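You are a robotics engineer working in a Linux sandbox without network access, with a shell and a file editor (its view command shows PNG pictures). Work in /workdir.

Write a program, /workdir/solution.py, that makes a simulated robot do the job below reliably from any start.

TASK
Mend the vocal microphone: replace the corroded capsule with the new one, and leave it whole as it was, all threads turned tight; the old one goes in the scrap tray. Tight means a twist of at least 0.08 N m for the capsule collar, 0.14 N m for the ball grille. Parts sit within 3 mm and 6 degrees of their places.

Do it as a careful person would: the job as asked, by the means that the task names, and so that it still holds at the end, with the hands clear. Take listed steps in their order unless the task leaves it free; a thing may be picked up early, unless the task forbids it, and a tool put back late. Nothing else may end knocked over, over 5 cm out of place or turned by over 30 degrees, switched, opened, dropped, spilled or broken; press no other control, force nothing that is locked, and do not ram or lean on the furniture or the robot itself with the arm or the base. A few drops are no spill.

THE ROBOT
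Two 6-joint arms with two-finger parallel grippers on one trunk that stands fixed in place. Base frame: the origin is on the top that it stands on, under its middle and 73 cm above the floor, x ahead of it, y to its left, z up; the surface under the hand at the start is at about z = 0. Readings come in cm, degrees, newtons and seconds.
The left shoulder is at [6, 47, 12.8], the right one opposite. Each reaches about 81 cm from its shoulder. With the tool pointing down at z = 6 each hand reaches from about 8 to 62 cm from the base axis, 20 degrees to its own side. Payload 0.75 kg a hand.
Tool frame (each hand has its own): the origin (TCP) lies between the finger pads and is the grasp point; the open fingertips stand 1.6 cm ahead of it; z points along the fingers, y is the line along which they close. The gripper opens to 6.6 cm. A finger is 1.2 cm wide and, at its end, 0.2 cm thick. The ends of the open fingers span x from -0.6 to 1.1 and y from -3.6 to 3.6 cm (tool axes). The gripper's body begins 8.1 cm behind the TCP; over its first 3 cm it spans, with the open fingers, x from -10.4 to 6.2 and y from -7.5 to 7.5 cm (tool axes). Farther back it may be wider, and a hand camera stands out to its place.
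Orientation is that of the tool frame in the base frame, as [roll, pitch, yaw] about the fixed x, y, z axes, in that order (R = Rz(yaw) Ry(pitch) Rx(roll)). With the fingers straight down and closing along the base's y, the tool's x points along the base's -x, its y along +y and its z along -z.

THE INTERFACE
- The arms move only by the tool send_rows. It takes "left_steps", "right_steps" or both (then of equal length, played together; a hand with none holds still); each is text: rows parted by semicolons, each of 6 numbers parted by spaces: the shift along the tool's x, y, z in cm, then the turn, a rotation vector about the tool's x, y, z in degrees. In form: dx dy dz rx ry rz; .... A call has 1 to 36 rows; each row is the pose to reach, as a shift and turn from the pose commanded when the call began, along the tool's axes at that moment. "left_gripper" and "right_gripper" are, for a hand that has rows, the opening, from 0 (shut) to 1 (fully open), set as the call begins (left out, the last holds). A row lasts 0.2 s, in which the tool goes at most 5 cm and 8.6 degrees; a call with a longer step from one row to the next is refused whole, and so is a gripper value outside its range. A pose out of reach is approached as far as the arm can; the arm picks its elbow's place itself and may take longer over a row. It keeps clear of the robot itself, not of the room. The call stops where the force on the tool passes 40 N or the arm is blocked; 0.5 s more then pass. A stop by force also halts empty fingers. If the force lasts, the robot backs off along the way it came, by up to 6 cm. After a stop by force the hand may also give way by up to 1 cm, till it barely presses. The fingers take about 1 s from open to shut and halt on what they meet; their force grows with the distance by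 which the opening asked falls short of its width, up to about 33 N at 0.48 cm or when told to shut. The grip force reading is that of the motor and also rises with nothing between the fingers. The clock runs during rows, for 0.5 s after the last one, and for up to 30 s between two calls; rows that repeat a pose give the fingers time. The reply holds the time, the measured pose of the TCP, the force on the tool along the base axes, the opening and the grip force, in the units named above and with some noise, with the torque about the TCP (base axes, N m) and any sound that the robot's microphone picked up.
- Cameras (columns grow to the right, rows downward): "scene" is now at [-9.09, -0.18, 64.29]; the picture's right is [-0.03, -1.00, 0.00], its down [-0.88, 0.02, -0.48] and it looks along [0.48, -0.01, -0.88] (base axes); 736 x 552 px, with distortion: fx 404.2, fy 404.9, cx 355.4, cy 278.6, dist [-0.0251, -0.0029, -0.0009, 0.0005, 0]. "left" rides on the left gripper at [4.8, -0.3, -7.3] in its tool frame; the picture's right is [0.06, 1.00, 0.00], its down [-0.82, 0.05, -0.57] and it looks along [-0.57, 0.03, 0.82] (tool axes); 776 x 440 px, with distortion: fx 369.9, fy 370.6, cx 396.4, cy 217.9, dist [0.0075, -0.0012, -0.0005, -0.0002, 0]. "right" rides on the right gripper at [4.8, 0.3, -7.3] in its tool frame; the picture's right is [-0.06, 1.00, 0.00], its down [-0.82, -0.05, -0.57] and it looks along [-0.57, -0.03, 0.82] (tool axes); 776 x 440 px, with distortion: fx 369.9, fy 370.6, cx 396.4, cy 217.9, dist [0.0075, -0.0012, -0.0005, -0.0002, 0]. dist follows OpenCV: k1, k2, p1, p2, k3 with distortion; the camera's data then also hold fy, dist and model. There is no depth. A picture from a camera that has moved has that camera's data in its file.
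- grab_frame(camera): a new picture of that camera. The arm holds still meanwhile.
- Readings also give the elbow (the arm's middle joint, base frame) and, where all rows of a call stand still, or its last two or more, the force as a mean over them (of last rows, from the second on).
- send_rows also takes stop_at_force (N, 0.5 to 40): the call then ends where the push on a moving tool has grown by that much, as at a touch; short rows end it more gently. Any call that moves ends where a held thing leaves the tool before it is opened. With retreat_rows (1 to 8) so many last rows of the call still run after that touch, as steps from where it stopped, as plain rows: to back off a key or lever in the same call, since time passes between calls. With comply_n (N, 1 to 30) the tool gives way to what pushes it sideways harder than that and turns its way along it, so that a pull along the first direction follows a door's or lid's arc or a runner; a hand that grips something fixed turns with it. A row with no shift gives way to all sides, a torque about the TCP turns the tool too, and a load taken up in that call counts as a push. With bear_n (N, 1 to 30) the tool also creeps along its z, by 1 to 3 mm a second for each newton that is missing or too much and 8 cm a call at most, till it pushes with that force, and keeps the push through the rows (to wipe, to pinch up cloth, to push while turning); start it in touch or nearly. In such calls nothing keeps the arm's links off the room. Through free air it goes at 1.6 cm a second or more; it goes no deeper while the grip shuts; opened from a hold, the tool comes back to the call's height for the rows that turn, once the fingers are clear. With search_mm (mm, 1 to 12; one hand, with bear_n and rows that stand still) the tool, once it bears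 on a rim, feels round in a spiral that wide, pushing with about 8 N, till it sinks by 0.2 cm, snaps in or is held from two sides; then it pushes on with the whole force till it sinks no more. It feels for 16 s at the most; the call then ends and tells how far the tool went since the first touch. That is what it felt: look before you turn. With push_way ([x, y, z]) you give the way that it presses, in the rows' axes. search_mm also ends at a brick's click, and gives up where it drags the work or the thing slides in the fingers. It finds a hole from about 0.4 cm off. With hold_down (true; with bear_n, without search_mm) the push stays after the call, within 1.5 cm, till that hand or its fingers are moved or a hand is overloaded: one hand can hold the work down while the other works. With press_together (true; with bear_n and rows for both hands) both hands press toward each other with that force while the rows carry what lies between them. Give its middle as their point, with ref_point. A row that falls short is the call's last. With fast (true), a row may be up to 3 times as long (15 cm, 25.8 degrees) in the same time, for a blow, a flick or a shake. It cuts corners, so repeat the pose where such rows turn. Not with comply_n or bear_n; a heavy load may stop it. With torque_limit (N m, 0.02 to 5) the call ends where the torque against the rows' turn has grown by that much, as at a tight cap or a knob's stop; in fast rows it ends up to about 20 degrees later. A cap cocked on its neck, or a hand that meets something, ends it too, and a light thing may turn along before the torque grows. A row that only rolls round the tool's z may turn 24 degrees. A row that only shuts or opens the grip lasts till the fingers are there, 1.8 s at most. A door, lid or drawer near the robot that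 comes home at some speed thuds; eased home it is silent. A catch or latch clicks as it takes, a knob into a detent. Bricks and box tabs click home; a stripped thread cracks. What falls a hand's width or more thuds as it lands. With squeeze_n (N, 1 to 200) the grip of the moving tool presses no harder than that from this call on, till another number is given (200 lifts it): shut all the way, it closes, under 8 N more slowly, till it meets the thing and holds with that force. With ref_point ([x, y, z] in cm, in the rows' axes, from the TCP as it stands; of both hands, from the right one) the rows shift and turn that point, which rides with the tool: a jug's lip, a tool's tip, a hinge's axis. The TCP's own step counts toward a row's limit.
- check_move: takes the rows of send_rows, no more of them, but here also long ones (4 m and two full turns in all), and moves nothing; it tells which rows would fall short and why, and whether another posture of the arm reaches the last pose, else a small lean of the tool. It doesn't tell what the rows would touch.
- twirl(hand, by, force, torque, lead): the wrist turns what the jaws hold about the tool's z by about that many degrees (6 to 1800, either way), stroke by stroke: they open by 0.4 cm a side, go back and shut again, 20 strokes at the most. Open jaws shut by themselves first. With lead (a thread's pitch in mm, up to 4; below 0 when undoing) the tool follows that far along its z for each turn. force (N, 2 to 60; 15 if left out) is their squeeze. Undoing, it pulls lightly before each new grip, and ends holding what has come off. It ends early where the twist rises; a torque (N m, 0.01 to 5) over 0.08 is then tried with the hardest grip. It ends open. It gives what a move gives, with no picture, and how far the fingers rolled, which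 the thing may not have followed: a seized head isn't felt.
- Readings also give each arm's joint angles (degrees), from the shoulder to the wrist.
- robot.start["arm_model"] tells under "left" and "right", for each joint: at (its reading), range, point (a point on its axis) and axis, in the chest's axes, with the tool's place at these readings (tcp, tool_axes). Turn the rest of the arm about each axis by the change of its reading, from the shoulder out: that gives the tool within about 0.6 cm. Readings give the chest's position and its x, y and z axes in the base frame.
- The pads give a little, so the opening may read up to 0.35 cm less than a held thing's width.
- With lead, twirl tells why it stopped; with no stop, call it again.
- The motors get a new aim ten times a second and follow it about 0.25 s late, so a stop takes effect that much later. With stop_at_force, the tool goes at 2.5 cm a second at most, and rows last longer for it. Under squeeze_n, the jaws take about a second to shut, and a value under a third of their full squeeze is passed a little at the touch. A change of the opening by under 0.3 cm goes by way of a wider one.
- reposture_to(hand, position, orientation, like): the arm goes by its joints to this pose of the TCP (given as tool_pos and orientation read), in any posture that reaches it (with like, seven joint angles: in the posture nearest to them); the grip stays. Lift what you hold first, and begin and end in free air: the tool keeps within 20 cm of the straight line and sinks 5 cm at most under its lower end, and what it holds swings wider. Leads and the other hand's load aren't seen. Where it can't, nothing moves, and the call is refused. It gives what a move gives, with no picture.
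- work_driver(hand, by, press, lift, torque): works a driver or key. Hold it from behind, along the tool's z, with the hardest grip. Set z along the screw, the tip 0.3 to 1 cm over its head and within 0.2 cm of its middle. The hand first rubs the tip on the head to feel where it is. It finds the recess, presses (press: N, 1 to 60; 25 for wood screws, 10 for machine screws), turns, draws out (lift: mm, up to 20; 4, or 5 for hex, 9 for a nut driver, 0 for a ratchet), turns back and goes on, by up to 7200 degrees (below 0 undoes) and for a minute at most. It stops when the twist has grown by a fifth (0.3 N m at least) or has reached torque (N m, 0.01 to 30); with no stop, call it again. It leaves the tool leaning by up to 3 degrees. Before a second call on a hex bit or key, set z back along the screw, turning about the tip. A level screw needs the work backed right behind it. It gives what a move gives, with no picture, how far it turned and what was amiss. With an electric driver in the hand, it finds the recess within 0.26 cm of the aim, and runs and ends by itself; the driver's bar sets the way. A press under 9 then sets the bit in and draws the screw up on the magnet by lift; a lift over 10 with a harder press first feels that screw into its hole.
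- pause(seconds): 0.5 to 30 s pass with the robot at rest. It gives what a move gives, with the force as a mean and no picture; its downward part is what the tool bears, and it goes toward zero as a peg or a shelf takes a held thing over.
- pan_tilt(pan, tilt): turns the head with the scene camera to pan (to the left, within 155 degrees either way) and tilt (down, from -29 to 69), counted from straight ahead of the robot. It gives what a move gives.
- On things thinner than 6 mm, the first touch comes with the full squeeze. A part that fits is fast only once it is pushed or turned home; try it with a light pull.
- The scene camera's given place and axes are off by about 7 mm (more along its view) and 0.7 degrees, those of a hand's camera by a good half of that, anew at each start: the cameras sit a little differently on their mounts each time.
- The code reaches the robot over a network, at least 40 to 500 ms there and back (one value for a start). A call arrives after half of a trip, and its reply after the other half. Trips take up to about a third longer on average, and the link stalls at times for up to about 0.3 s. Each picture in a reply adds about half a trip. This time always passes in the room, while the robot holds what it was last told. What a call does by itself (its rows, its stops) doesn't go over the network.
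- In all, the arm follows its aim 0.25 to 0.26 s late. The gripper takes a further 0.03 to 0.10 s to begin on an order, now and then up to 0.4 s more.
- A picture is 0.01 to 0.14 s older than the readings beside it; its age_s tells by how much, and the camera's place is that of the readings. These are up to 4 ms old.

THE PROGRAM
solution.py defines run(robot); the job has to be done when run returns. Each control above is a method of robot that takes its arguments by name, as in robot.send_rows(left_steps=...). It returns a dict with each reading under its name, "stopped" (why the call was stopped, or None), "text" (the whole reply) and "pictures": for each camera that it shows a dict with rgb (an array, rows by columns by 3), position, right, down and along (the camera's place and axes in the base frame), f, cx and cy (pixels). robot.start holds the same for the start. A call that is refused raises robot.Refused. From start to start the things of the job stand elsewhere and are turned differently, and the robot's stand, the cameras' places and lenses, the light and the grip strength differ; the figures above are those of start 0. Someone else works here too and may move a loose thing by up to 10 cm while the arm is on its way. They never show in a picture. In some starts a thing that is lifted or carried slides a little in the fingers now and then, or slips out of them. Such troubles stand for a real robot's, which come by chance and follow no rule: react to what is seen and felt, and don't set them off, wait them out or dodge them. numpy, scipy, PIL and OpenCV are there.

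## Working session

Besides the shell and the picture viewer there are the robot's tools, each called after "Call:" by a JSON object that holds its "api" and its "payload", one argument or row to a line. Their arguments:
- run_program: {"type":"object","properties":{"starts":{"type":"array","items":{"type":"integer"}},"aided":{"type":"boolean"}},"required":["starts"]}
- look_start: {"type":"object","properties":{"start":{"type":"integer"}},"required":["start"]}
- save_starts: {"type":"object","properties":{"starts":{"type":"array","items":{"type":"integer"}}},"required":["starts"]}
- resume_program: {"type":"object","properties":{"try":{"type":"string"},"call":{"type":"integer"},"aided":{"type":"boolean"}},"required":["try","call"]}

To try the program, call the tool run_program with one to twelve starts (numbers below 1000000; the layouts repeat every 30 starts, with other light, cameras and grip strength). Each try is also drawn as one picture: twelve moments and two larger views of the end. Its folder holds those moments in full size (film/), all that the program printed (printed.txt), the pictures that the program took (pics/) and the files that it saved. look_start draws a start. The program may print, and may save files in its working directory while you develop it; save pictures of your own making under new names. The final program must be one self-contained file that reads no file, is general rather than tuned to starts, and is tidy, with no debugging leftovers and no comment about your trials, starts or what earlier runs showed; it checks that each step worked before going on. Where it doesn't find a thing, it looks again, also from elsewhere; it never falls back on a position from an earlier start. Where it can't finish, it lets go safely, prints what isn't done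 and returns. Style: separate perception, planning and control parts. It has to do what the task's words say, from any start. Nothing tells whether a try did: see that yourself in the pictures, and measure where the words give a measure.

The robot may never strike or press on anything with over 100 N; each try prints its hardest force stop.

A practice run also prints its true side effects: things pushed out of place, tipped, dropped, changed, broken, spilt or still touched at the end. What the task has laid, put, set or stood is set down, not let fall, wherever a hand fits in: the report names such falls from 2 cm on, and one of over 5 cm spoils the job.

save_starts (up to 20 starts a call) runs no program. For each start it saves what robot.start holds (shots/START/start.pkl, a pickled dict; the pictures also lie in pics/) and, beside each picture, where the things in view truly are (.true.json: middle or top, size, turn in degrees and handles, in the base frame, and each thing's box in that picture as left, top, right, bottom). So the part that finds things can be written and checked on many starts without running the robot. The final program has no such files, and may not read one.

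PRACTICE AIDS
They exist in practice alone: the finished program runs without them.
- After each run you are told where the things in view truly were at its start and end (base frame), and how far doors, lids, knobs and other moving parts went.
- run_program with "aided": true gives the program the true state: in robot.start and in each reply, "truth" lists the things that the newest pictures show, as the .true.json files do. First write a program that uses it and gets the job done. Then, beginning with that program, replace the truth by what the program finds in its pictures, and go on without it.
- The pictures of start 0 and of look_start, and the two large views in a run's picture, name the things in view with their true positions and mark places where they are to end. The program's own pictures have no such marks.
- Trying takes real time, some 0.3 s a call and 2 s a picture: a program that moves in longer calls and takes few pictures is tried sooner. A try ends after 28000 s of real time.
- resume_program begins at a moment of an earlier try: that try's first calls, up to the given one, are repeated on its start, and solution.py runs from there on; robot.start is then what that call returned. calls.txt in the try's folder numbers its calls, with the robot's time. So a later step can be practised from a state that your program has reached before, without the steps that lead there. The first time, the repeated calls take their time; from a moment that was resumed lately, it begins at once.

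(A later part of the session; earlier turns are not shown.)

```bash
cd /workdir && cat build.sh && cat dev/head.py && cat dev/tail.py && wc -l src/*.py && ls runs | tail -20
```

```text
#!/bin/bash
# dev build: sources + instrumentation (+ extra files); R="run:call run:call" resumes from a checkpoint
cd /workdir; { cat dev/head.py; for f in src/*.py; do cat $f; echo; echo; done; cat dev/tail.py "$@"; if [ -n "$R" ]; then echo "RESUME=[(a.split(':')[0],int(a.split(':')[1])) for a in '$R'.split()]"; fi; } > solution.py; python3 -m py_compile solution.py
import pickle
from contextlib import suppress
from dataclasses import dataclass, replace
from functools import cached_property
from itertools import islice, product

import cv2
import numpy as np
from scipy import ndimage
from scipy.optimize import least_squares
from scipy.spatial.transform import Rotation



# ---------------------------------------------------------------- dev instrumentation
import time as _time, traceback as _tb
np.set_printoptions(precision=2,suppress=True,linewidth=220)
_S=dict(log=[],views=[],fits=[],depth=0,truth={})
class _Rec:
    def __init__(s,robot): s._r=robot; s.start=robot.start; s.Refused=robot.Refused; s.n=0
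    def __getattr__(s,n):
        def f(**k):
            r=getattr(s._r,n)(**k); s.n+=1
            if n=='grab_frame': _S['pic']=r['pictures'].get('left'); _S['truth']={t['name']:t for t in r.get('truth',[])}
            elif 'left_tool_pos' in r:
                A=_S['job'].arm; _S['log'].append((s.n,n,{a:b for a,b in k.items() if a!='left_steps'},r['left_tool_pos'],r['left_orientation'],r['left_joint angles'],r['left_ft_force'],r['left_ft_torque'],r['left_gripper_width'],r['stopped'],r['t'],A.aim.copy()))
                if r['stopped']: _p('STOP',r['stopped'][:230])
                extra=[l for l in r['text'].split('\n') if any(w in l for w in ('sound','thud','click','crack','heard'))]
                if extra: _p('SOUND',extra)
            return r
        return f
_TR=open('trace.txt','w'); _print=print
def _p(*a): _print(f"{_S['rec'].n:4d}"+' '*_S['depth'],*a,file=_TR,flush=True)
def print(*a): _p('!!',*a); _print(_S['rec'].n,*a)
def _fmt(a):
    if isinstance(a,Part): return a.name.split()[-1] if a not in (OLD,NEW) else a.name.split()[0]
    if isinstance(a,Load): return _fmt(a.part)+'@'+_fmt(a.hold)
    if isinstance(a,np.ndarray) and a.shape==(4,4): return f'{a[:3,3]}z{a[:3,2]}'
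    if isinstance(a,(tuple,list)) and len(a)<5 and not any(isinstance(x,(View,Lathe,tuple)) for x in a): return '('+' '.join(_fmt(x) for x in a)+')'
    if isinstance(a,(float,np.floating)): return f'{a:.2f}'
    if isinstance(a,(np.ndarray,int,bool,np.bool_,str,type(None))): return str(a).replace('\n','')
    return '.'
def _trace(cls,*names):
    for n in names:
        def w(s,*a,_f=getattr(cls,n),_n=n,**k):
            _p(_n,*map(_fmt,a)); _S['depth']+=1
            try: return _f(s,*a,**k)
            finally: _S['depth']-=1
        setattr(cls,n,w)
def _result(cls,*names):
    for n in names:
        def w(s,*a,_f=getattr(cls,n),_n=n,**k):
            t=_time.process_time(); r=_f(s,*a,**k); _p(_n,'->',_fmt(r),'%.1fs'%(_time.process_time()-t)); return r
        setattr(cls,n,w)
_trace(Job,*'take park scrap fit secure recover check_scrap stand_back'.split())
_trace(Scout,'find','_inspect','sweep','find_tray')
_trace(Hand,'pick','set_down','slide_on','unscrew','tighten')
_result(Planner,'fitting','parking'); _result(Mapper,'holds')
def _look(s,_f=Arm.look):
    v=_f(s); v.number=len(_S['views']); p=_S['pic']; v.truth=_S['truth']
    _S['views'].append(dict(pic={**p,'rgb':None},call=_S['rec'].n,joints=s.joints,width=s.width,truth=_S['truth'])); return v
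Arm.look=_look
def _true(name,views):
    t=next((v.truth[name] for v in views[::-1] if name in v.truth),None); m=_S.get('mic_true')
    if t is None or m is None or 'centre' not in t: return None
    o=np.array([6,47.]); a=bearing(_S['job'].bench.mic-o)-bearing(m-o)
    return (np.r_[o+rotation(UP*a)[:2,:2]@(np.array(t['centre'][:2])-o),t['centre'][2]],t.get('tilt'))
def _fit(n):
    f=globals()[n]
    def w(*a,**k):
        t=_time.process_time(); pose,sup=f(*a,**k); part=a[0].part if isinstance(a[0],Load) else a[0]; views=[a[1]] if n=='find_held' else a[1] if n=='find_on_microphone' else a[2]
        world=views[0].tool@pose if n=='find_held' else pose; tr=_true(part.name,views)
        _S['fits'].append(dict(kind=n,part=part.name,views=[v.number for v in views],pose=world,support=sup,true=tr,stack=[p.name for p in _S['job'].bench.stack],call=_S['rec'].n))
        _p(n,_fmt(part),_fmt(pose),'sup %.2f'%sup,'' if tr is None else f'err{apply(world,UP*part.shape.height/2)-tr[0]} tilt {tilt_of(world):.0f}/{tr[1]}','%.1fs'%(_time.process_time()-t)); return pose,sup
    globals()[n]=w
for _n in ('find_resting','find_again','find_on_microphone','find_held'): _fit(_n)
def _chart(s,views,_f=Scout.chart):
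    _f(s,views); b=s.bench; t=next((v.truth['ball grille'] for v in views if 'ball grille' in v.truth),None)
    if t: _S['mic_true']=np.array(t['centre'][:2])
    _p('mic',b.mic,'errors',s.arm.rig.errors,'tray',None if b.tray is None else b.tray.mean(0),'stand',b.lumps,'new',b.places.get(NEW))
Scout.chart=_chart
def find_handle(place,*a,_f=find_handle):
    r=_f(place,*a); _p('find_handle',r-place); return r
def _creep(s,pose,*a,_f=Arm.creep,**k):
    n=_S['rec'].n; z=s.pose[2,3]; r=_f(s,pose,*a,**k); e=difference(pose,s.pose)
    if VERBOSE or not r: _p(' creep',f'{z:.2f}->{pose[2,3]:.2f}',r,'err',e[:3],'F',s.force,'n',_S['rec'].n-n)
    return r
Arm.creep=_creep
def _settle(s,pose,*a,_f=Arm.settle,**k):
    n=_S['rec'].n; _f(s,pose,*a,**k); n=_S['rec'].n-n
    if n>5 or VERBOSE>1: _p(' settle',difference(pose,s.pose),'n',n)
Arm.settle=_settle
def _roll(s,angle,*a,_f=Arm.roll,**k):
    q=s.joints; r=_f(s,angle,*a,**k)
    if 0<angle<3: _S.setdefault('tw',[]).append(round(s.twist,2))
    elif k and VERBOSE: _p(' roll %.0f did %.0f twist %.2f w %.2f'%(angle,(s.joints-q)@s.rig.chain.roll,s.twist,s.width),s.pose[:3,3])
    return r
Arm.roll=_roll
def _tight(s,*a,_f=Hand.tighten):
    try: return _f(s,*a)
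    finally: _p(' twists',_S.pop('tw',None))
Hand.tighten=_tight
VERBOSE=1
_run=run
import io as _io, os as _os
class _Pk(pickle.Pickler):
    def persistent_id(s,o):
        if o is _S['rec']: return ('robot',)
        if isinstance(o,Part): return ('g',next(n for n in ('OLD','NEW','COLLAR','FILTER','GRILLE') if globals()[n] is o))
        if isinstance(o,type) and globals().get(o.__name__) is o: return ('g',o.__name__)
        if isinstance(o,dict) and 'left_tool_pos' in o: return ('reply',)
class _Un(pickle.Unpickler):
    def persistent_load(s,p): return _S['rec'] if p[0]=='robot' else _S['rec'].start if p[0]=='reply' else globals()[p[1]]
def _step(s,_f=Job.step):
    b=_io.BytesIO(); _Pk(b).dump((s.__dict__,_S.get('mic_true'))); _S.setdefault('ck',{})[_S['rec'].n]=__import__('zlib').compress(b.getvalue(),1); return _f(s)
Job.step=_step
def _init(s,robot,_f=Job.__init__):
    _S['job']=s; _f(s,robot)
    if RESUME:
        def far(c):
            l=[l for l in pickle.load(open(f'/workdir/runs/{c[0]}/log.pkl','rb'))['log'] if l[0]<=c[1]][-1]; return np.abs(np.array(l[5])-robot.start['left_joint angles']).sum()
        run_,n=min(RESUME,key=far); _print('resumed',run_,n,far((run_,n))); d,_S['mic_true']=_Un(_io.BytesIO(__import__('zlib').decompress(pickle.load(open(f'/workdir/runs/{run_}/ck.pkl','rb'))[n]))).load()
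        def merge(new,old):
            for k,v in new.__dict__.items(): old.__dict__.setdefault(k,v)
        [merge(getattr(s,k),d[k]) for k in ('hand','bench','arm','scout','planner')]
        s.__dict__.update(d); robot.n=n; 
RESUME=None
Job.__init__=_init
def run(robot):
    _S['rec']=_Rec(robot); t=_time.time()
    try: _run(_S['rec'])
    except Exception: print(_tb.format_exc())
    J=_S['job']; print('END real %.0fs cpu %.0fs'%(_time.time()-t,_time.process_time()),[_fmt(p) for p in J.bench.stack],J.scrapped)
    pickle.dump(_S.get('ck'),open('ck.pkl','wb'))
    st={k:v for k,v in robot.start.items() if k!='pictures'}; st['pictures']={'left':{**robot.start['pictures']['left'],'rgb':None}}
    pickle.dump(dict(start=st,log=_S['log'],views=_S['views'],fits=_S['fits'],errors=J.arm.rig.errors,mic=J.bench.mic,relief=J.bench.relief,tray=J.bench.tray,wood=J.scout.mapper and J.scout.mapper.wood),open('log.pkl','wb'))
  134 src/a_geometry.py
  123 src/b_parts.py
  123 src/c1_views.py
  118 src/c2_fit.py
   71 src/c3_calibration.py
   77 src/c4_maps.py
   56 src/c5_finding.py
  119 src/d1_bench.py
  232 src/d2_planner.py
  168 src/e_arm.py
  392 src/f_hand.py
  181 src/g_job.py
 1794 total
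030_start16
030_start17
030_start20
030_start21
030_start22
030_start25
030_start27
030_start5
031_start17
031_start22
031_start25
031_start27
032_start2
032_start4
032_start6
032_start7
033_start2
034_start4
035_start6
036_start7
```

```bash
cd /workdir && cat src/g_job.py
```

```text
# ======================================================================
# Control: the job
# ======================================================================

class Job:
    """Takes the microphone apart, scraps the old capsule and builds it up with the new one."""

    MOST_STEPS, MOST_SETBACKS = 120, 30

    def __init__(self, robot):
        self.arm, self.bench = Arm(robot, Rig(robot.start)), Bench()
        self.hand = Hand(self.arm, self.bench)
        self.scout, self.planner = Scout(self.hand), self.hand.planner
        self.scrapped, self.unchecked, self.misses = False, None, 0

    def run(self):
        """Tells if the job got done."""
        setbacks = 0
        for _ in range(self.MOST_STEPS):
            try:
                if self.step():
                    return True
            except Setback as setback:
                print("Setback:", setback)
                with suppress(Setback):
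                    self.recover()
                setbacks += 1
                if setbacks == self.MOST_SETBACKS:
                    break
        return False

    def step(self):
        """Does the next thing that is due. Tells if the job is done."""
        bench, stack = self.bench, self.bench.stack
        loose = [part for part in (MENDED if self.scrapped else (OLD, *MENDED)) if part not in stack]
        if bench.relief is None:
            self.scout.survey()
        elif self.hand.load:
            self.deliver(self.hand.load)
        elif missing := [part for part in loose if part not in bench.poses]:
            self.find(missing[0])
        elif perched := [part for part in loose if bench.over_mic(bench.places[part])]:
            self.take(perched[0])
        elif OLD in stack:
            self.take(stack[-1])
        elif not self.scrapped:
            self.take(OLD)
        elif self.unchecked in stack:
            self.secure(self.unchecked)
        elif loose:
            self.take(loose[0])
        else:
            return self.check_scrap()
        return False

    def find(self, part):
        self.scout.find(part)
        if part is OLD and self.bench.poses[OLD][2, 3] < 5:
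            self.scout.find_tray()
            self.scrapped = self.bench.in_tray(self.bench.places[OLD])

    def take(self, part):
        bench = self.bench
        pose = bench.on_mic(part.home) if part in bench.stack else bench.poses[part]
        if part is OLD:
            self.scout.find_tray()
        if part.twist and bench.over_mic(pose[:3, 3]) and abs(pose[2, 3] - part.home) < 0.45:
            self.hand.unscrew(part, pose[2, 3])
        else:
            self.hand.pick(part, pose)

    def deliver(self, load):
        """Brings the part in the fingers to the tray, onto the microphone or, to wait or be gripped anew, to the table."""
        due = self.scrapped and load.part in MENDED[len(self.bench.stack):][:1]
        fits = due and load.fit_to_mount and self.misses % 4 < 3
        heading = self.planner.fitting(load) if fits else None
        if load.part is OLD:
            self.scrap(load)
        elif heading is not None:
            self.fit(load.part, heading)
        else:
            self.park(load)
            self.misses += self.misses % 4 == 3

    def park(self, load):
        pose = self.planner.parking(load)
        if pose is None:
            raise Setback(f"there is no place for the {load.part.name}")
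        if not self.hand.set_down(pose):
            self.bench.lumps.append(load.part.waist_at(pose)[:2])
            raise Setback(f"something is in the way of the {load.part.name}")

    def scrap(self, load):
        pose = self.planner.scrapping(load)
        if pose is None or not self.hand.set_down(pose):
            self.scout.find_tray()
            raise Setback("the corroded capsule can't be laid in the tray")
        self.bench.lose(OLD, self.bench.places[OLD])
        self.check_scrap()

    def check_scrap(self):
        """Sees whether the corroded capsule is in the tray."""
        views = self.scout.find_tray()
        self.scrapped = self.scout.mapper.holds(views, self.bench.tray)
        if not self.scrapped:
            self.bench.lose(OLD, self.bench.places[OLD])
            self.find(OLD)
        return self.scrapped

    def fit(self, part, heading):
        turn = np.radians(137.5 * self.misses)
        miss = np.array([np.cos(turn), np.sin(turn)]) * (0.08 if self.misses > 1 else 0)
        self.misses += 1
        self.unchecked = part
        if not self.hand.slide_on(heading, miss):
            self.planner.shun()
            raise Setback(f"the {part.name} didn't slide on")

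    def secure(self, part):
        """Sees that a part which was put on sits right, and screws it down if it has a thread."""
        foot = self.check_seat(part, part.seat)
        if part.twist:
            if not self.hand.tighten(part, foot):
                self.bench.lose(part, self.bench.mic)
                raise Setback(f"the thread of the {part.name} doesn't take")
            self.check_seat(part, part.home)
        self.unchecked, self.misses = None, 0

    def check_seat(self, part, height):
        """Sees that a part stands straight on the microphone, no higher than it should. Returns its height."""
        pose = self.scout.on_microphone(part)
        if pose is None:
            self.bench.lose(part, self.bench.mic)
            raise Setback(f"the {part.name} isn't on the microphone")
        if pose[2, 3] > height + min(0.13 + 0.03 * self.misses, 0.25) or tilt_of(pose) > 5:
            self.bench.put(part, pose)
            raise Setback(f"the {part.name} doesn't sit right")
        return pose[2, 3]

    def recover(self):
        """Gets the hand clear after a setback, and notes what it has lost."""
        hand, arm, bench = self.hand, self.arm, self.bench
        arm.wait(1.5)
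        if hand.emptied:
            bench.lose(hand.load.part, arm.pose[:2, 3])
            hand.load = None
        if hand.load:
            hand.raise_load()
            return
        arm.grip(min(arm.width + 1.5, FULL_OPENING))
        if bench.mic is None or bench.distances(arm.pose[None, :3, 3], bench.posts())[0] < 4:
            hand.withdraw()
        arm.grip(FULL_OPENING)

    def stand_back(self):
        """Sets down what the hand still holds, and takes the hand away from the work."""
        for _ in range(4):
            with suppress(Setback):
                if self.hand.load:
                    self.recover()
                if self.hand.load:
                    self.park(self.hand.load)
                if self.bench.mic is not None:
                    self.hand.go(frame((*self.planner.OPEN_AIR, 25), FINGERS_DOWN))
                return

    def undone(self):
        """What is left to do, in words."""
        stack = self.bench.stack
        left = [] if self.scrapped else ["the corroded capsule isn't in the scrap tray"]
        return left + [f"the {part.name} isn't fitted" for part in MENDED if part not in stack or part is self.unchecked]


def run(robot):
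    job = Job(robot)
    done = job.run()
    job.stand_back()
    if done:
        print("The microphone is mended and the corroded capsule is in the scrap tray.")
    else:
        print("Not done:", "; ".join(job.undone()) or "the last check couldn't be made")
```

```bash
cd /workdir && cat src/f_hand.py
```

```text
# ======================================================================
# Control: looking and handling
# ======================================================================

class Scout:
    """Carries the hand's camera about, and enters what it finds in the record of the bench."""

    # Poses (TCP, heading, lean) that together show the table in front of the robot from all sides.
    SWEEP = (((21, 30, 26), 0, 20), ((12, 22, 25), 10, 25), ((16, 15, 24), 70, 10), ((14, 8, 24), 0, 15),
             ((20, 2, 24), -35, 0), ((20, 1, 24), -90, 0), ((18, 16, 25), -75, 18), ((26, 8, 24), -140, 0),
             ((26, 19, 24), -185, 10), ((22, 30, 24), -110, 15), ((17, 28, 24), -45, -15))

    def __init__(self, hand):
        self.hand, self.arm, self.bench, self.planner = hand, hand.arm, hand.bench, hand.planner
        self.mapper = None

    def _views_from(self, poses):
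        """Views from those of the poses that the hand can get to."""
        views = []
        for pose in poses:
            joints = self.planner.posture(pose)
            if joints is None:
                continue
            way = [joints] if self.bench.mic is None else self.hand.way_to(pose)
            if way is not None:
                self.arm.travel(way)
                views.append(self.arm.look())
        return views

    def sweep(self, turn=0.0):
        views = self._views_from(frame(at, tool_axes(heading + turn, lean)) for at, heading, lean in self.SWEEP)
        if not views:
            raise Setback("the table can't be looked over")
        return views

    def look_at(self, point, distance, count, without=None):
        """Views of a point from different sides."""
        views = []
        for _ in range(count + 4):
            with suppress(NoWay):
                self.hand.go(self.planner.viewpoint(np.array(point), distance, [view.tool for view in views], without))
                views.append(self.arm.look())
            if len(views) == count:
                return views
        raise NoWay("there is no clear way to a good view")

    def survey(self):
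        """Calibrates the arm and its camera, and finds the things on the table."""
        bench, calibration = self.bench, Calibration(self.arm.rig)
        for turn in (0, 15, -15):
            calibration.add(self.sweep(turn))
            calibration.by_features()
            self.mapper = Mapper(calibration.views)
            bench.mic = find_microphone(self.mapper, calibration.views)
            if bench.mic is not None:
                break
        else:
            raise Setback("the microphone wasn't found")
        calibration.add(self._views_from(frame((*bench.mic, 22.5), tool_axes(heading)) for heading in (-170, -100, -10, 80)))
        bench.mic = calibration.by_edges(bench.mic)
        self.chart(calibration.views)

    def chart(self, views):
        bench, mapper = self.bench, self.mapper
        bench.tray = mapper.tray(views)
        known = mapper.near(bench.mic, 8)
        if bench.tray is not None:
            known |= mapper.near(bench.tray.mean(0), 9)
        relief = mapper.relief(views) * ~known
        open_table = ndimage.maximum_filter(relief, 7) < 9
        for spot, _ in mapper.spots(views, NEW.colour, 1.0, 2.0, ndimage.minimum_filter(relief, 3) < 9, 1):
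            bench.places[NEW] = spot
            known |= mapper.near(spot, 2)
            relief *= ~mapper.near(spot, 3)
        holes = mapper.spots(views, "hole", 0.5, STAND[1], open_table & ~known & mapper.near(bench.mic, 28), 1)
        bench.lumps = [spot for spot, merit in holes if merit > 0.2]
        bench.set_relief(relief)

    def _spots(self, part, views, within=True):
        """Likely places of a loose part."""
        bench, mapper, shape = self.bench, self.mapper, part.shape
        allowed = (ndimage.minimum_filter(bench.relief, 5) < 9) & mapper.near(bench.FOOT, 72) & within
        for place, radius in ((bench.mic, 2), (bench.FOOT, 15), (bench.POLE, 5)):
            allowed &= ~mapper.near(place, radius)
        for other, pose in bench.poses.items():
            allowed &= ~mapper.near(other.waist_at(pose), other.shape.radius + 0.5)
        return [spot for spot, _ in mapper.spots(views, part.colour, shape.radius, 0.55 * shape.height, allowed)]

    def _inspect(self, part, place):
        """Looks closely at a place; yields poses of the part, with their support, there or near by."""
        for _ in range(2):
            self.bench.lose(part, place)
            views = self.look_at((*place, 1.5), 19, 2, part)
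            spots = self._spots(part, views, self.mapper.near(place, 9))
            for spot in spots[:2]:
                if np.linalg.norm(spot - place) < 4:
                    yield find_resting(part, spot, views, self.bench.shapes(part))
            if not spots or np.linalg.norm(spots[0] - place) < 4:
                break
            place = spots[0]

    def on_microphone(self, part):
        """The pose of a part on the microphone, or None if it isn't there."""
        views = self.look_at((*self.bench.mic, part.seat + part.waist), 16, 2, part)
        pose, support = find_on_microphone(part, views, self.bench.shapes(part), self.bench.mic)
        return pose if support > SEEN + 0.1 else None

    def _places(self, part, last):
        """Places to look for a part: where it was last, then around there, then anywhere on the table."""
        if last is not None:
            if not self.bench.over_mic(last):
                yield last
            with suppress(NoWay):
                yield from self._spots(part, self.look_at((*last, 1.5), 28, 3, part))
        for turn in (0, 15):
            yield from self._spots(part, self.sweep(turn))

    def _search(self, part, last):
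        """The pose of a loose part: the first at which it is plainly seen, else the likeliest, else None."""
        best, most = None, SEEN
        for place in self._places(part, last):
            with suppress(NoWay):
                for pose, support in self._inspect(part, place):
                    if support > most:
                        best, most = pose, support
                    if most > PLAINLY_SEEN - 0.05:
                        return best
        return best

    def find(self, part):
        bench, last = self.bench, self.bench.places.get(part)
        pose = self.on_microphone(part) if last is not None and bench.over_mic(last) else None
        if pose is None:
            bench.take(part)
            pose = self._search(part, last)
        if pose is None:
            bench.take(part)
            raise Setback(f"the {part.name} wasn't found")
        bench.put(part, pose)

    def find_tray(self):
        """Finds the scrap tray, and returns the views that showed it."""
        bench = self.bench
        searches = [self.sweep, lambda: self.sweep(15)]
        if bench.tray is not None:
            searches.insert(0, lambda: self.look_at((*bench.tray.mean(0), 1.0), 26, 2))
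        for search in searches:
            with suppress(NoWay):
                views = search()
                tray = self.mapper.tray(views)
                if tray is not None:
                    bench.tray = tray
                    return views
        raise Setback("the scrap tray wasn't found")


class Hand:
    """Takes up, sets down, fits and turns the parts."""

    def __init__(self, arm, bench):
        self.arm, self.bench, self.planner = arm, bench, Planner(arm.rig, bench)
        self.load = None
        self.lesson = None  # the tool's pose, and the place of the part, as the old capsule was gripped in its socket

    def way_to(self, pose):
        return self.planner.way(self.arm.joints, pose, self.arm.width, self.load)

    def go(self, pose):
        way = None if pose is None else self.way_to(pose)
        if way is None:
            self.planner.shun()
            raise NoWay("there is no clear way")
        self.arm.travel(way)

    @property
    def emptied(self):
        """Whether the load has left the fingers."""
        return self.load is not None and self.arm.width < 0.4 * self.load.part.width

    def check_load(self):
        """Sees how the part lies in the fingers, and returns the view."""
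        load, view = self.load, self.arm.look()
        if self.emptied:
            raise Setback(f"the {load.part.name} isn't in the fingers")
        hold, support = find_held(load, view)
        load.seen = support > SEEN + 0.1
        if load.seen:
            load.hold = hold
        return view

    def pick(self, part, pose):
        """Takes up a part from the table or from the microphone."""
        bench, planner = self.bench, self.planner
        grasp = planner.grasp(part, pose)
        if grasp is None:
            bench.lose(part, part.waist_at(pose))
            raise Setback(f"the {part.name} can't be reached")
        axes, depth, opening = grasp
        self.go(planner.grip_on(part, pose, axes, depth)[0] @ frame(-UP * planner.STANDOFF))
        found, support = find_again(part, pose, [self.arm.look()], bench.shapes(part))
        if support < SEEN:
            bench.lose(part, part.waist_at(pose))
            raise Setback(f"the {part.name} isn't where it was")
        tool, load = planner.grip_on(part, pose if part in bench.stack else found, axes, depth)
        self._reach(part, tool, opening)
        if not self._lift(load):
            raise Setback(f"the {part.name} is stuck")

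    def _fumble(self, part, message):
        self.planner.shun()
        self.bench.lose(part, self.arm.pose[:2, 3])
        return Setback(message)

    def _reach(self, part, tool, opening):
        """Brings the open fingers around a part."""
        arm = self.arm
        arm.grip(opening)
        arm.settle(tool @ frame(-UP * (self.planner.STANDOFF - 1)), 0.2)
        if arm.creep(tool, 0.7):
            arm.settle(tool)
        elif np.linalg.norm(arm.pose[:3, 3] - tool[:3, 3]) < 0.6:
            arm.relax()
        else:
            raise self._fumble(part, f"the fingers met something beside the {part.name}")

    def _close_on(self, part):
        self.arm.grip(0, part.squeeze)
        if abs(self.arm.width - part.width) > 0.4:
            raise self._fumble(part, f"the fingers didn't close on the {part.name}")

    def _lift(self, load):
        """Shuts the fingers on a part and lifts it clear, unless it is fast. Tells if it came."""
        arm, bench, part = self.arm, self.bench, load.part
        self._close_on(part)
        self.load, gripped, fitted = load, arm.pose, part in bench.stack
        if not arm.creep(shifted(gripped, UP * 1.2), 0.4, 16, 0.9):
            self.release()
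            return False
        bench.take(part)
        self.raise_load()
        self.check_load()
        place = (gripped @ load.hold)[:2, 3]
        if part is OLD and fitted and load.seen and np.linalg.norm(place - bench.mic) < 0.27:
            self.lesson = gripped, place
        return True

    def raise_load(self):
        """Takes the load straight up till it is clear of the microphone and of the table."""
        tool = self.arm.pose
        foot = apply(tool, self.load.hold[:3, 3])
        rise = (self.load.part.entry + 2 if self.bench.over_mic(foot) and foot[2] > 10 else 4.0) - foot[2]
        if rise > 0.3:
            self.arm.creep(shifted(tool, UP * rise), 0.6, 16)

    def release(self):
        self.arm.relax()
        load, self.load = self.load, None
        self.arm.grip(opening_for(load.part))

    def withdraw(self):
        """Draws the open fingers straight back, and opens them wide."""
        poses = [self.arm.pose @ frame(-UP * way) for way in np.arange(self.planner.STANDOFF, 0.5, -1)]
        for pose in poses:
            if self.planner.posture(pose, self.arm.joints) is not None:
                self.arm.creep(pose, 1.0, 25, 2.0)
                break
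        self.arm.grip(FULL_OPENING)

    def set_down(self, pose):
        """Lowers the load to a pose and lets it go there, unless something is in the way. Tells if it did."""
        arm, load = self.arm, self.load
        self.go(shifted(pose @ inverse(load.hold), UP * 5))
        self.check_load()
        tool = pose @ inverse(load.hold)
        arm.settle(shifted(tool, UP * 4), 0.2)
        if arm.creep(shifted(tool, UP * 0.7), 0.7):
            arm.creep(shifted(tool, -UP * 0.5), 0.25, 6.0, 0.8)
        if arm.pose[2, 3] > tool[2, 3] + 1.5:
            self.planner.shun()
            arm.creep(shifted(tool, UP * 5), 0.7, 16)
            return False
        self.release()
        self.bench.put(load.part, pose)
        self.withdraw()
        return True

    def slide_on(self, heading, miss):
        """Lowers the load onto the microphone, aiming off by miss, and lets it go if it went down to its seat."""
        arm, bench, load, part = self.arm, self.bench, self.load, self.load.part
        self.go(bench.on_mic(part.entry + 2, heading) @ inverse(load.hold))
        view = self.check_load()
        if not load.fit_to_mount:
            return False
        axis = self._axis(view)

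        def tool_at(height):
            return upright(*(axis + miss), height, heading) @ inverse(load.hold)

        arm.settle(tool_at(part.entry + 1.2), 0.15)
        arm.creep(tool_at(part.entry + 0.3), 0.4)
        arm.settle(tool_at(part.entry + 0.3), 0.05)
        if not self._press_home(tool_at(part.seat)):
            arm.relax()
            return False
        self.release()
        bench.stack.append(part)
        self.withdraw()
        return True

    def _axis(self, view):
        """Where to aim the load: where the old capsule came from, if the hand is turned as it was then."""
        if self.lesson is not None and np.linalg.norm(difference(self.lesson[0], view.tool)[3:]) < 22:
            return self.lesson[1]
        hiding = self.bench.shapes()[1:] + [(self.load.part.shape, view.tool @ self.load.hold)]
        return find_handle(self.bench.mic, view, hiding)

    def _press_home(self, seated):
        """Pushes the load lightly down, and wiggles it where it catches. Tells if the tool got to its pose."""
        arm, goal = self.arm, shifted(seated, -UP * 0.9)
        for radius in (0, 0.25, 0.35, 0.45):
            if radius:
                arm.wiggle(radius)
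                goal[:2, 3] = arm.pose[:2, 3]
            arm.creep(goal, 0.3, 10, 0.9)
            if arm.pose[2, 3] < seated[2, 3] + 0.25:
                return True
        return False

    def _surround(self, part, foot, turn):
        """Brings the open fingers around a threaded part. Returns the heading at which tightening strokes begin."""
        planner = self.planner
        heading = planner.stroke(part)
        if heading is None:
            raise Setback(f"the hand has no room to turn the {part.name}")
        tool = planner.screwing(part, foot, heading - turn)
        self.go(shifted(tool, UP * planner.STANDOFF))
        self._reach(part, tool, opening_for(part))
        return heading

    def _regrip(self, part, foot, heading):
        """Opens the fingers a little, rolls them to a heading and shuts them on the part again."""
        arm, tool = self.arm, self.planner.screwing(part, foot, heading)
        arm.grip(min(part.width + 1.2, FULL_OPENING))
        arm.roll_freely((self.planner.posture(tool) - arm.joints) @ arm.rig.chain.roll)
        arm.settle(tool)
        self._close_on(part)

    def unscrew(self, part, foot):
        """Turns a part till its thread lets go, and lifts it off."""
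        arm, planner = self.arm, self.planner
        heading = self._surround(part, foot, planner.STROKE)
        for _ in range(int(2.5 * THREAD_TURNS * 360 / planner.STROKE)):
            self._regrip(part, min(foot, part.seat), heading - planner.STROKE)
            arm.roll_freely(-planner.STROKE)
            foot += THREAD_PITCH * planner.STROKE / 360
            if foot > part.seat + 0.01:
                arm.grip(min(part.width + 1.2, FULL_OPENING))
                tool, load = planner.grip_on(part, self.bench.on_mic(part.seat), tool_axes(heading), part.depth)
                arm.settle(tool)
                if self._lift(load):
                    return
        raise Setback(f"the {part.name} doesn't come off")

    def tighten(self, part, foot):
        """Turns a part till its thread has met the shoulder. Tells if it did."""
        planner, stops = self.planner, 0
        heading = self._surround(part, foot, 0)
        for _ in range(int(2.5 * THREAD_TURNS * 360 / planner.STROKE)):
            self._regrip(part, max(foot, part.home), heading)
            foot -= THREAD_PITCH * planner.STROKE / 360
            stops = stops + 1 if self._tightening_stroke(part) else 0
            # A stop that comes earlier than the thread's length suggests has to be felt again from a new grip.
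            if stops > (foot > part.home + 0.03):
                break
        else:
            stops = 0
        self.arm.grip(opening_for(part))
        self.withdraw()
        return stops > 0

    def _tightening_stroke(self, part):
        """Rolls briskly till the twist rises, then by little steps. Tells if the full twist was reached."""
        arm, start, slack = self.arm, self.arm.aim, None
        while (left := self.planner.STROKE - (arm.aim - start) @ arm.rig.chain.roll) > 2:
            if slack is None or slack > 5:
                slack = 0 if arm.roll(left, 8, torque_limit=0.08) else None
                continue
            arm.roll(2.0)
            if arm.twist > part.twist:
                return True
            slack = slack + 1 if arm.twist < 0.08 else 0
        return False
```

```bash
cd /workdir && cat src/a_geometry.py src/b_parts.py src/e_arm.py
```

```text
# ======================================================================
# Geometry
# ======================================================================

UP = np.array([0.0, 0.0, 1.0])
FINGERS_DOWN = np.diag([-1.0, 1.0, -1.0])


class Setback(Exception):
    """A step didn't work; it may be tried again."""


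class NoWay(Setback):
    """The hand can't get to where it should go."""


def unit(v):
    v = np.asarray(v, float)
    return v / np.maximum(np.linalg.norm(v, axis=-1, keepdims=True), 1e-12)


def rotation(vector):
    """Rotation matrix of a rotation vector in degrees."""
    return cv2.Rodrigues(np.radians(np.asarray(vector, float)))[0]


def rotation_vector(matrix):
    return np.degrees(Rotation.from_matrix(matrix).as_rotvec())


def angle_between(a, b):
    return float(np.degrees(np.arccos(np.clip(unit(a) @ unit(b), -1, 1))))


def frame(position=(0, 0, 0), axes=None):
    T = np.eye(4)
    T[:3, 3] = position
    if axes is not None:
        T[:3, :3] = axes
    return T


def upright(x, y, z=0.0, yaw=0.0):
    return frame((x, y, z), rotation(UP * yaw))


def inverse(T):
    return frame(-T[:3, :3].T @ T[:3, 3], T[:3, :3].T)


def apply(T, points):
    return np.asarray(points, float) @ T[:3, :3].T + T[:3, 3]


def shifted(T, shift):
    return frame(T[:3, 3] + shift, T[:3, :3])


def nudge(step):
    """Frame of a small step: three shifts and a rotation vector."""
    return frame(step[:3], rotation(step[3:6]))


def difference(a, b):
    """The shift and the rotation vector, along the base axes, that take frame a to frame b."""
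    return np.r_[b[:3, 3] - a[:3, 3], rotation_vector(b[:3, :3] @ a[:3, :3].T)]


def bearing(way):
    return float(np.degrees(np.arctan2(way[1], way[0])))


def wrapped(angle):
    return (angle + 180) % 360 - 180


def tilt_of(pose):
    return angle_between(pose[:3, 2], UP)


def tool_axes(yaw, lean=0.0):
    """Fingers down, turned by yaw, then leant about the line along which they close."""
    return rotation(UP * yaw) @ FINGERS_DOWN @ rotation((0, lean, 0))


class Chain:
    """Kinematics of one arm, from the model that the robot gives of itself."""

    JOINTS = [0, 1, 3, 4, 5, 6]

    def __init__(self, start, side):
        model = start["arm_model"][side]
        chest = frame(start["chest position"], np.array(start["chest axes"], float).T)
        self.home = np.array(model["at"], float)[self.JOINTS]
        self.limits = np.array(model["range"], float)[self.JOINTS]
        self.points = apply(chest, np.array(model["point"])[self.JOINTS])
        self.axes = unit(np.array(model["axis"])[self.JOINTS] @ chest[:3, :3].T)
        axes = Rotation.from_matrix(np.array(model["tool_axes"]).T).as_matrix()
        self.tool = chest @ frame(model["tcp"], axes)
        self.roll = np.eye(6)[5] * np.sign(self.axes[5] @ self.tool[:3, 2])

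    def links(self, q):
        """The tool's frame, and a point on each joint's axis with its direction."""
        R, t = np.eye(3), np.zeros(3)
        points, axes = np.empty((6, 3)), np.empty((6, 3))
        for i in range(6):
            points[i], axes[i] = R @ self.points[i] + t, R @ self.axes[i]
            R = R @ rotation(self.axes[i] * (q[i] - self.home[i]))
            t = points[i] - R @ self.points[i]
        return frame(t, R) @ self.tool, points, axes

    def forward(self, q):
        return self.links(q)[0]

    def jacobian(self, q):
        tool, points, axes = self.links(q)
        return tool, np.vstack([np.radians(np.cross(axes, tool[:3, 3] - points)).T, axes.T])

    def solve(self, goal, seed):
        """The joint angles nearest to seed that reach goal, or None."""
        q = np.array(seed, float)
        for _ in range(30):
            tool, J = self.jacobian(q)
            error = difference(tool, goal)
            if np.abs(error).max() < 1e-4:
                return q
            step = np.linalg.solve(J.T @ J + 1e-7 * np.eye(6), J.T @ error)
            q += step / max(1.0, np.abs(step).max() / 30)
        return None


def read_pose(reply):
    axes = Rotation.from_euler("xyz", reply["left_orientation"], degrees=True).as_matrix()
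    return frame(reply["left_tool_pos"], axes)
# ======================================================================
# The shapes of the microphone and of the hand (cm)
# ======================================================================

class Lathe:
    """A solid of revolution about z. Its outline runs outward at the foot and inward at the top;
    each corner is (radius, height, whether it shows as a line)."""

    CELL = 0.02

    def __init__(self, *outline):
        self.corners = np.array(outline, float)[:, :2]
        self.lines = np.array(outline, float)[:, 2] > 0
        self.radius, self.height = self.corners.max(0)
        self.sides = np.roll(self.corners, -1, axis=0) - self.corners
        self.normals = unit(self.sides[:, ::-1] * [1, -1])
        raster = np.zeros((int(self.height / self.CELL) + 6, int(self.radius / self.CELL) + 6), np.uint8)
        cv2.fillPoly(raster, [np.round(self.corners / self.CELL + [0, 2]).astype(np.int32)], 1)
        self.raster = cv2.erode(raster, np.ones((5, 5), np.uint8)) > 0

    def contains(self, points):
        rows = np.clip(points[..., 2] / self.CELL + 2.5, 0, len(self.raster) - 1).astype(int)
        columns = np.minimum(np.hypot(points[..., 0], points[..., 1]) / self.CELL + 0.5, self.raster.shape[1] - 1)
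        return self.raster[rows, columns.astype(int)]

    def hides(self, points, eye):
        depths = np.arange(0.1, np.hypot(2 * self.radius, self.height) + 3, 0.1)
        return self.contains(points[:, None] + unit(eye - points)[:, None] * depths[:, None]).any(1)

    def edges(self, eye, spacing):
        """Points, and directions, of the lines and contours that an eye sees."""
        reach, bearing = np.hypot(*eye[:2]) + 1e-9, np.arctan2(eye[1], eye[0])
        points, ways = [], []
        for i, (r, z) in enumerate(self.corners):
            count = int(2 * np.pi * r / spacing)
            turn = np.linspace(0, 2 * np.pi, count, endpoint=False)
            facing = [nr * (reach * np.cos(turn - bearing) - r) + nz * (eye[2] - z) > 0
                      for nr, nz in self.normals[[i - 1, i]]]
            turn = turn[facing[0] | facing[1] if self.lines[i] else facing[0] ^ facing[1]]
            points.append(np.c_[r * np.cos(turn), r * np.sin(turn), np.full(len(turn), z)])
            ways.append(np.c_[-np.sin(turn), np.cos(turn), 0 * turn])
            (nr, nz), (dr, dz) = self.normals[i], self.sides[i]
            if abs(nr * r + nz * (z - eye[2])) < nr * reach:
                count = int(round(np.hypot(dr, dz) / spacing))
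                along = (np.arange(count)[:, None] + 0.5) / max(count, 1)
                for turn in bearing + np.array([-1, 1]) * np.arccos((nr * r + nz * (z - eye[2])) / (nr * reach)):
                    way = np.array([dr * np.cos(turn), dr * np.sin(turn), dz])
                    points.append([r * np.cos(turn), r * np.sin(turn), z] + along * way)
                    ways.append(np.tile(unit(way), (count, 1)))
        points, ways = np.concatenate(points), np.concatenate(ways)
        seen = ~self.hides(points, eye)
        return points[seen], ways[seen]


def arc(radius, height, first, last):
    """Corners along a sphere, between two latitudes."""
    angles = np.radians(np.linspace(first, last, int(abs(last - first) / 8) + 2))
    return [(radius * np.cos(a), height + radius * np.sin(a), 0) for a in angles]


@dataclass(frozen=True, eq=False)
class Part:
    name: str
    shape: Lathe
    colour: str
    home: float  # the height of its foot on the whole microphone
    entry: float  # the height of its foot where it begins to slide on
    waist: float  # how far above its foot the pads hold it
    depth: float  # how far beyond the TCP that point then lies
    width: float  # its diameter there
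    squeeze: float  # N
    lying: tuple  # the tilts at which it can lie; the first is the steadiest
    twist: float = 0.0  # N m, at which its thread has met the shoulder

    @property
    def seat(self):
        """The height of its foot when it has slid on and isn't yet screwed down."""
        return self.home + (THREAD_TURNS * THREAD_PITCH if self.twist else 0)

    def resting(self, place, floor, heading, tilt):
        """Its pose with its waist over a place and its lowest point on a floor."""
        radii, heights = self.shape.corners.T
        lowest = ((heights - self.waist) * np.cos(np.radians(tilt)) - radii * abs(np.sin(np.radians(tilt)))).min()
        return upright(*place[:2], floor - lowest, heading) @ frame(axes=rotation((0, tilt, 0))) @ frame(-UP * self.waist)

    def waist_at(self, pose):
        return apply(pose, UP * self.waist)


THREAD_TURNS, THREAD_PITCH = 3, 0.1

HANDLE = Lathe((0, 4.6, 0), (1.37, 4.6, 0), (1.72, 10.6, 0), (1.9, 11.0, 0), (1.9, 12.12, 0), (1.82, 12.2, 0),
               (1.55, 12.2, 1), (1.55, 13.0, 1), (1.1, 13.0, 0), (1.1, 13.8, 1), (0.7, 13.8, 1), (0.5, 13.5, 0),
               (0.5, 12.4, 0), (0, 12.4, 0))
CAPSULE = Lathe((0, 0, 0), (0.45, 0, 1), (0.45, 1.3, 0), (1.04, 1.3, 1), (1.04, 1.53, 0), (0.885, 1.53, 1),
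                (0.885, 3.85, 0), (0.77, 3.95, 1), (0, 3.95, 0))
RING = Lathe((1.17, 0, 1), (1.4, 0, 1), (1.31, 1.29, 1), (0.95, 1.29, 1))
CAP = Lathe((1.05, 0, 1), (1.4, 0, 1), (1.38, 2.2, 1), (1.245, 2.59, 0), (0.8, 2.9, 0), (0, 2.9, 0), (0, 2.2, 0),
            (1.05, 2.2, 0))
BALL = Lathe((1.6, 0, 1), (1.9, 0, 1), (1.9, 1.7, 0), *arc(2.53, 3.33, -38, -10), (2.61, 2.92, 1), (2.61, 3.72, 1),
             *arc(2.53, 3.33, 10, 50), (1.487, 5.377, 1), *arc(2.53, 3.33, 64, 90), (0, 5.4, 0), (1.6, 4.8, 0))

OLD = Part("corroded capsule", CAPSULE, "brown", home=12.5, entry=13.8, waist=2.7, depth=0.6, width=1.8,
           squeeze=25, lying=(94,))
NEW = replace(OLD, name="new capsule", colour="blue")
COLLAR = Part("capsule collar", RING, "grey", home=13.15, entry=16.45, waist=0.75, depth=1.05, width=2.8,
              squeeze=200, lying=(92,), twist=0.3)
FILTER = Part("pop filter", CAP, "yellow", home=14.45, entry=16.45, waist=1.2, depth=0.6, width=2.8,
              squeeze=14, lying=(90,))
GRILLE = Part("ball grille", BALL, "grey", home=12.2, entry=17.35, waist=3.33, depth=0.05, width=5.0,
              squeeze=200, lying=(77, 118, 155), twist=0.4)
MENDED = (NEW, COLLAR, FILTER, GRILLE)

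# Radius and top of the cylinders that enclose the holder, the bare handle and the capsule stand.
HOLDER = ((3.2, 4.6), (1.9, 12.2), (1.55, 13.0), (1.1, 13.8))
STAND = (3.2, 2.6)
HOLDER_FOOT, TRAY_FLOOR, TRAY_RIM = 5.9, 0.4, 2.8

# The hand, in the tool's frame. A finger's sections: z, least x, most x, thickness.
FULL_OPENING, PAD_MIDDLE = 6.6, 0.4
FINGER = ((1.6, -0.15, 0.95, 0.25), (-4.3, -1.2, 2.7, 2.2), (-8.0, -2.9, 2.9, 2.2))
HAND_BOXES = (((-2.0, -7.5, -10.4), (2.0, 7.5, -8.1)), ((2.0, -1.2, -9.8), (6.2, 1.2, -7.0)),
              ((-11.6, -2.7, -14.6), (-3.8, 2.7, -10.5)), ((-3.8, -3.0, -22.5), (3.0, 3.0, -10.4)))
# ======================================================================
# Control: the arm
# ======================================================================

class Arm:
    """Moves the left arm to true poses, in spite of its joints' offsets, softness and friction."""

    # How far each joint trails its command because of friction, in degrees; and how that, and
    # the joint's sag, grow as the upper arm leans out.
    BAND = np.array([0.09, 0.45, 0.32, 0.04, 0.15, 0.06])
    BAND_GROWTH, SAG_GROWTH = np.eye(6)[1] * 0.42, np.eye(6)[1] * -1.05

    def __init__(self, robot, rig):
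        self.robot, self.rig = robot, rig
        self._take(robot.start)
        self.aim, self.sag = self.joints.copy(), np.zeros(6)

    def _take(self, reply):
        self.reply = reply
        rough = np.array(reply["left_joint angles"], float)[Chain.JOINTS]
        fine = self.rig.chain.solve(read_pose(reply), rough)
        self.joints = rough if fine is None else fine

    @property
    def pose(self):
        return self.rig.tool(self.joints)

    @property
    def width(self):
        return float(self.reply["left_gripper_width"])

    @property
    def force(self):
        return np.array(self.reply["left_ft_force"], float)

    @property
    def twist(self):
        """The torque against a roll of the tool in the way that tightens."""
        return float(-np.array(self.reply["left_ft_torque"]) @ self.pose[:3, 2])

    def _sag(self, joints):
        return self.sag + self.SAG_GROWTH * np.sin(np.radians(joints[1]))

    def _band(self, joints):
        return self.BAND + self.BAND_GROWTH * np.sin(np.radians(joints[1]))

    def _send(self, aims, **options):
        """Sends joint aims as rows. Tells why the arm stopped, if it did."""
        forward = self.rig.chain.forward
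        for first in range(0, len(aims), 36):
            batch, origin = aims[first:first + 36], inverse(forward(self.aim))
            rows = [np.r_[step[:3, 3], rotation_vector(step[:3, :3])] for step in (origin @ forward(aim) for aim in batch)]
            text = "; ".join(" ".join(f"{value:.4f}" for value in row) for row in rows)
            try:
                self._take(self.robot.send_rows(left_steps=text, **options))
            except self.robot.Refused as refusal:
                raise Setback(f"a move was refused: {refusal}") from None
            stopped = self.reply["stopped"]
            if stopped:
                self.aim = self._aim_after(stopped, [self.aim, *batch])
                return stopped
            self.aim = np.array(batch[-1])
            if np.abs(self.aim - self.joints - self._sag(self.joints)).max() > 8:
                self.aim = self.joints.copy()
                return "the arm fell short"
        return None

    @staticmethod
    def _insist(stopped):
        if stopped:
            raise Setback(stopped)

    def _aim_after(self, stop, aims):
        """A stop leaves the command either on the rows' line or at the measured pose."""
        if "line" not in stop:
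            return self.joints.copy()
        line = np.concatenate([np.linspace(a, b, 12) for a, b in zip(aims, aims[1:])])
        return line[np.abs(line - self.joints - self._sag(self.joints)).sum(1).argmin()]

    def _rows(self, start, end):
        """Joint aims that cut a move into rows which are short enough."""
        count = 1
        while True:
            aims = np.linspace(start, end, count + 1)
            poses = [self.rig.chain.forward(aim) for aim in aims]
            moves = np.array([difference(a, b) for a, b in zip(poses, poses[1:])])
            excess = max(np.linalg.norm(moves[:, :3], axis=1).max() / 3, np.linalg.norm(moves[:, 3:], axis=1).max() / 8,
                         np.abs(aims[1] - aims[0]).max() / 8)
            if excess <= 1:
                return list(aims[1:])
            count = int(np.ceil(count * excess))

    def _move(self, way, rest=0):
        """Passes through joint angles, leading each joint by as much as it will trail."""
        aims, last = [self.aim], self.joints
        for joints in way:
            aims += self._rows(aims[-1], joints + self._sag(joints) + self._band(joints) * np.tanh((joints - last) / 0.08))
            last = joints
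        self._insist(self._send(aims[1:] + aims[-1:] * rest))

    def _learn(self, before, joints):
        """Updates the joints' sag from where a move has left them."""
        lag, band = self.aim - joints - self._sag(joints), self._band(joints)
        moved, held = np.clip((joints - before) / 0.15, -1, 1), np.clip(0, lag - band, lag + band)
        self.sag += 0.6 * (held + np.abs(moved) * (lag - band * np.sign(moved) - held))

    def _joints_for(self, pose):
        joints = self.rig.joints_for(pose, self.joints)
        if joints is None:
            raise Setback("a pose is out of reach")
        return joints

    def travel(self, way):
        before = way[-2] if len(way) > 1 else self.joints
        self._move(way, rest=2)
        self._learn(before, self.joints)

    def settle(self, pose, tolerance=0.08):
        """Corrects the tool's pose in free air till it is within a tolerance."""
        for _ in range(10):
            error = difference(self.pose, pose)
            if np.hypot(*error[:2]) < tolerance and abs(error[2]) < tolerance + 0.04 and np.abs(error[3:]).max() < 0.7:
                return
            before = self.joints
            self._move([self._joints_for(pose)])
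            self._learn(before, self.joints)

    def creep(self, pose, step=0.5, force=7.5, give=1.2):
        """Goes straight to a pose in short steps. Gives up, and tells so, where the upright force
        against the move passes force, or the tool trails by more than give."""
        way = unit(pose[:3, 3] - self.pose[:3, 3])
        lead = left = (pose[:3, 3] - self.pose[:3, 3]) @ way
        while left > 0.15:
            before, lead = self.joints, lead - min(step, left)
            self._move([self._joints_for(shifted(pose, -way * lead))])
            left = (pose[:3, 3] - self.pose[:3, 3]) @ way
            if -self.force[2] * np.sign(way[2]) > force or left - lead > give:
                return False
            self._learn(before, self._joints_for(shifted(self.pose, way * max(left - lead - 0.1, 0))))
        return True

    def wiggle(self, radius):
        """Circles the tool twice, keeping its push, so that what it presses down can find its way."""
        times = np.linspace(0, 1, 30)
        offsets = radius * np.clip(4 * np.minimum(times, 1 - times), 0, 1) * np.exp(4j * np.pi * times)
        steps = np.linalg.solve(self.rig.chain.jacobian(self.joints)[1], np.eye(6)[:, :2] @ [offsets.real, offsets.imag])
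        self._insist(self._send(self.aim + steps.T))

    def relax(self):
        """Takes the push off the tool."""
        self._move([self.joints])

    def grip(self, opening, squeeze=200):
        self._insist(self._send([self.aim] * 2, left_gripper=opening / FULL_OPENING, squeeze_n=squeeze))

    def roll(self, angle, step=20.0, **options):
        """Rolls the tool about its z, the way that tightens if the angle is positive. Tells if it was stopped."""
        turns = np.linspace(0, angle, int(abs(angle) / step - 1e-6) + 2)[1:]
        return self._send([self.aim + self.rig.chain.roll * turn for turn in turns], **options)

    def roll_freely(self, angle):
        self._insist(self.roll(angle))

    def wait(self, seconds):
        self._take(self.robot.pause(seconds=seconds))

    def look(self):
        return View(self.robot.grab_frame(camera="left")["pictures"]["left"], self.rig, self.joints, self.width)
```

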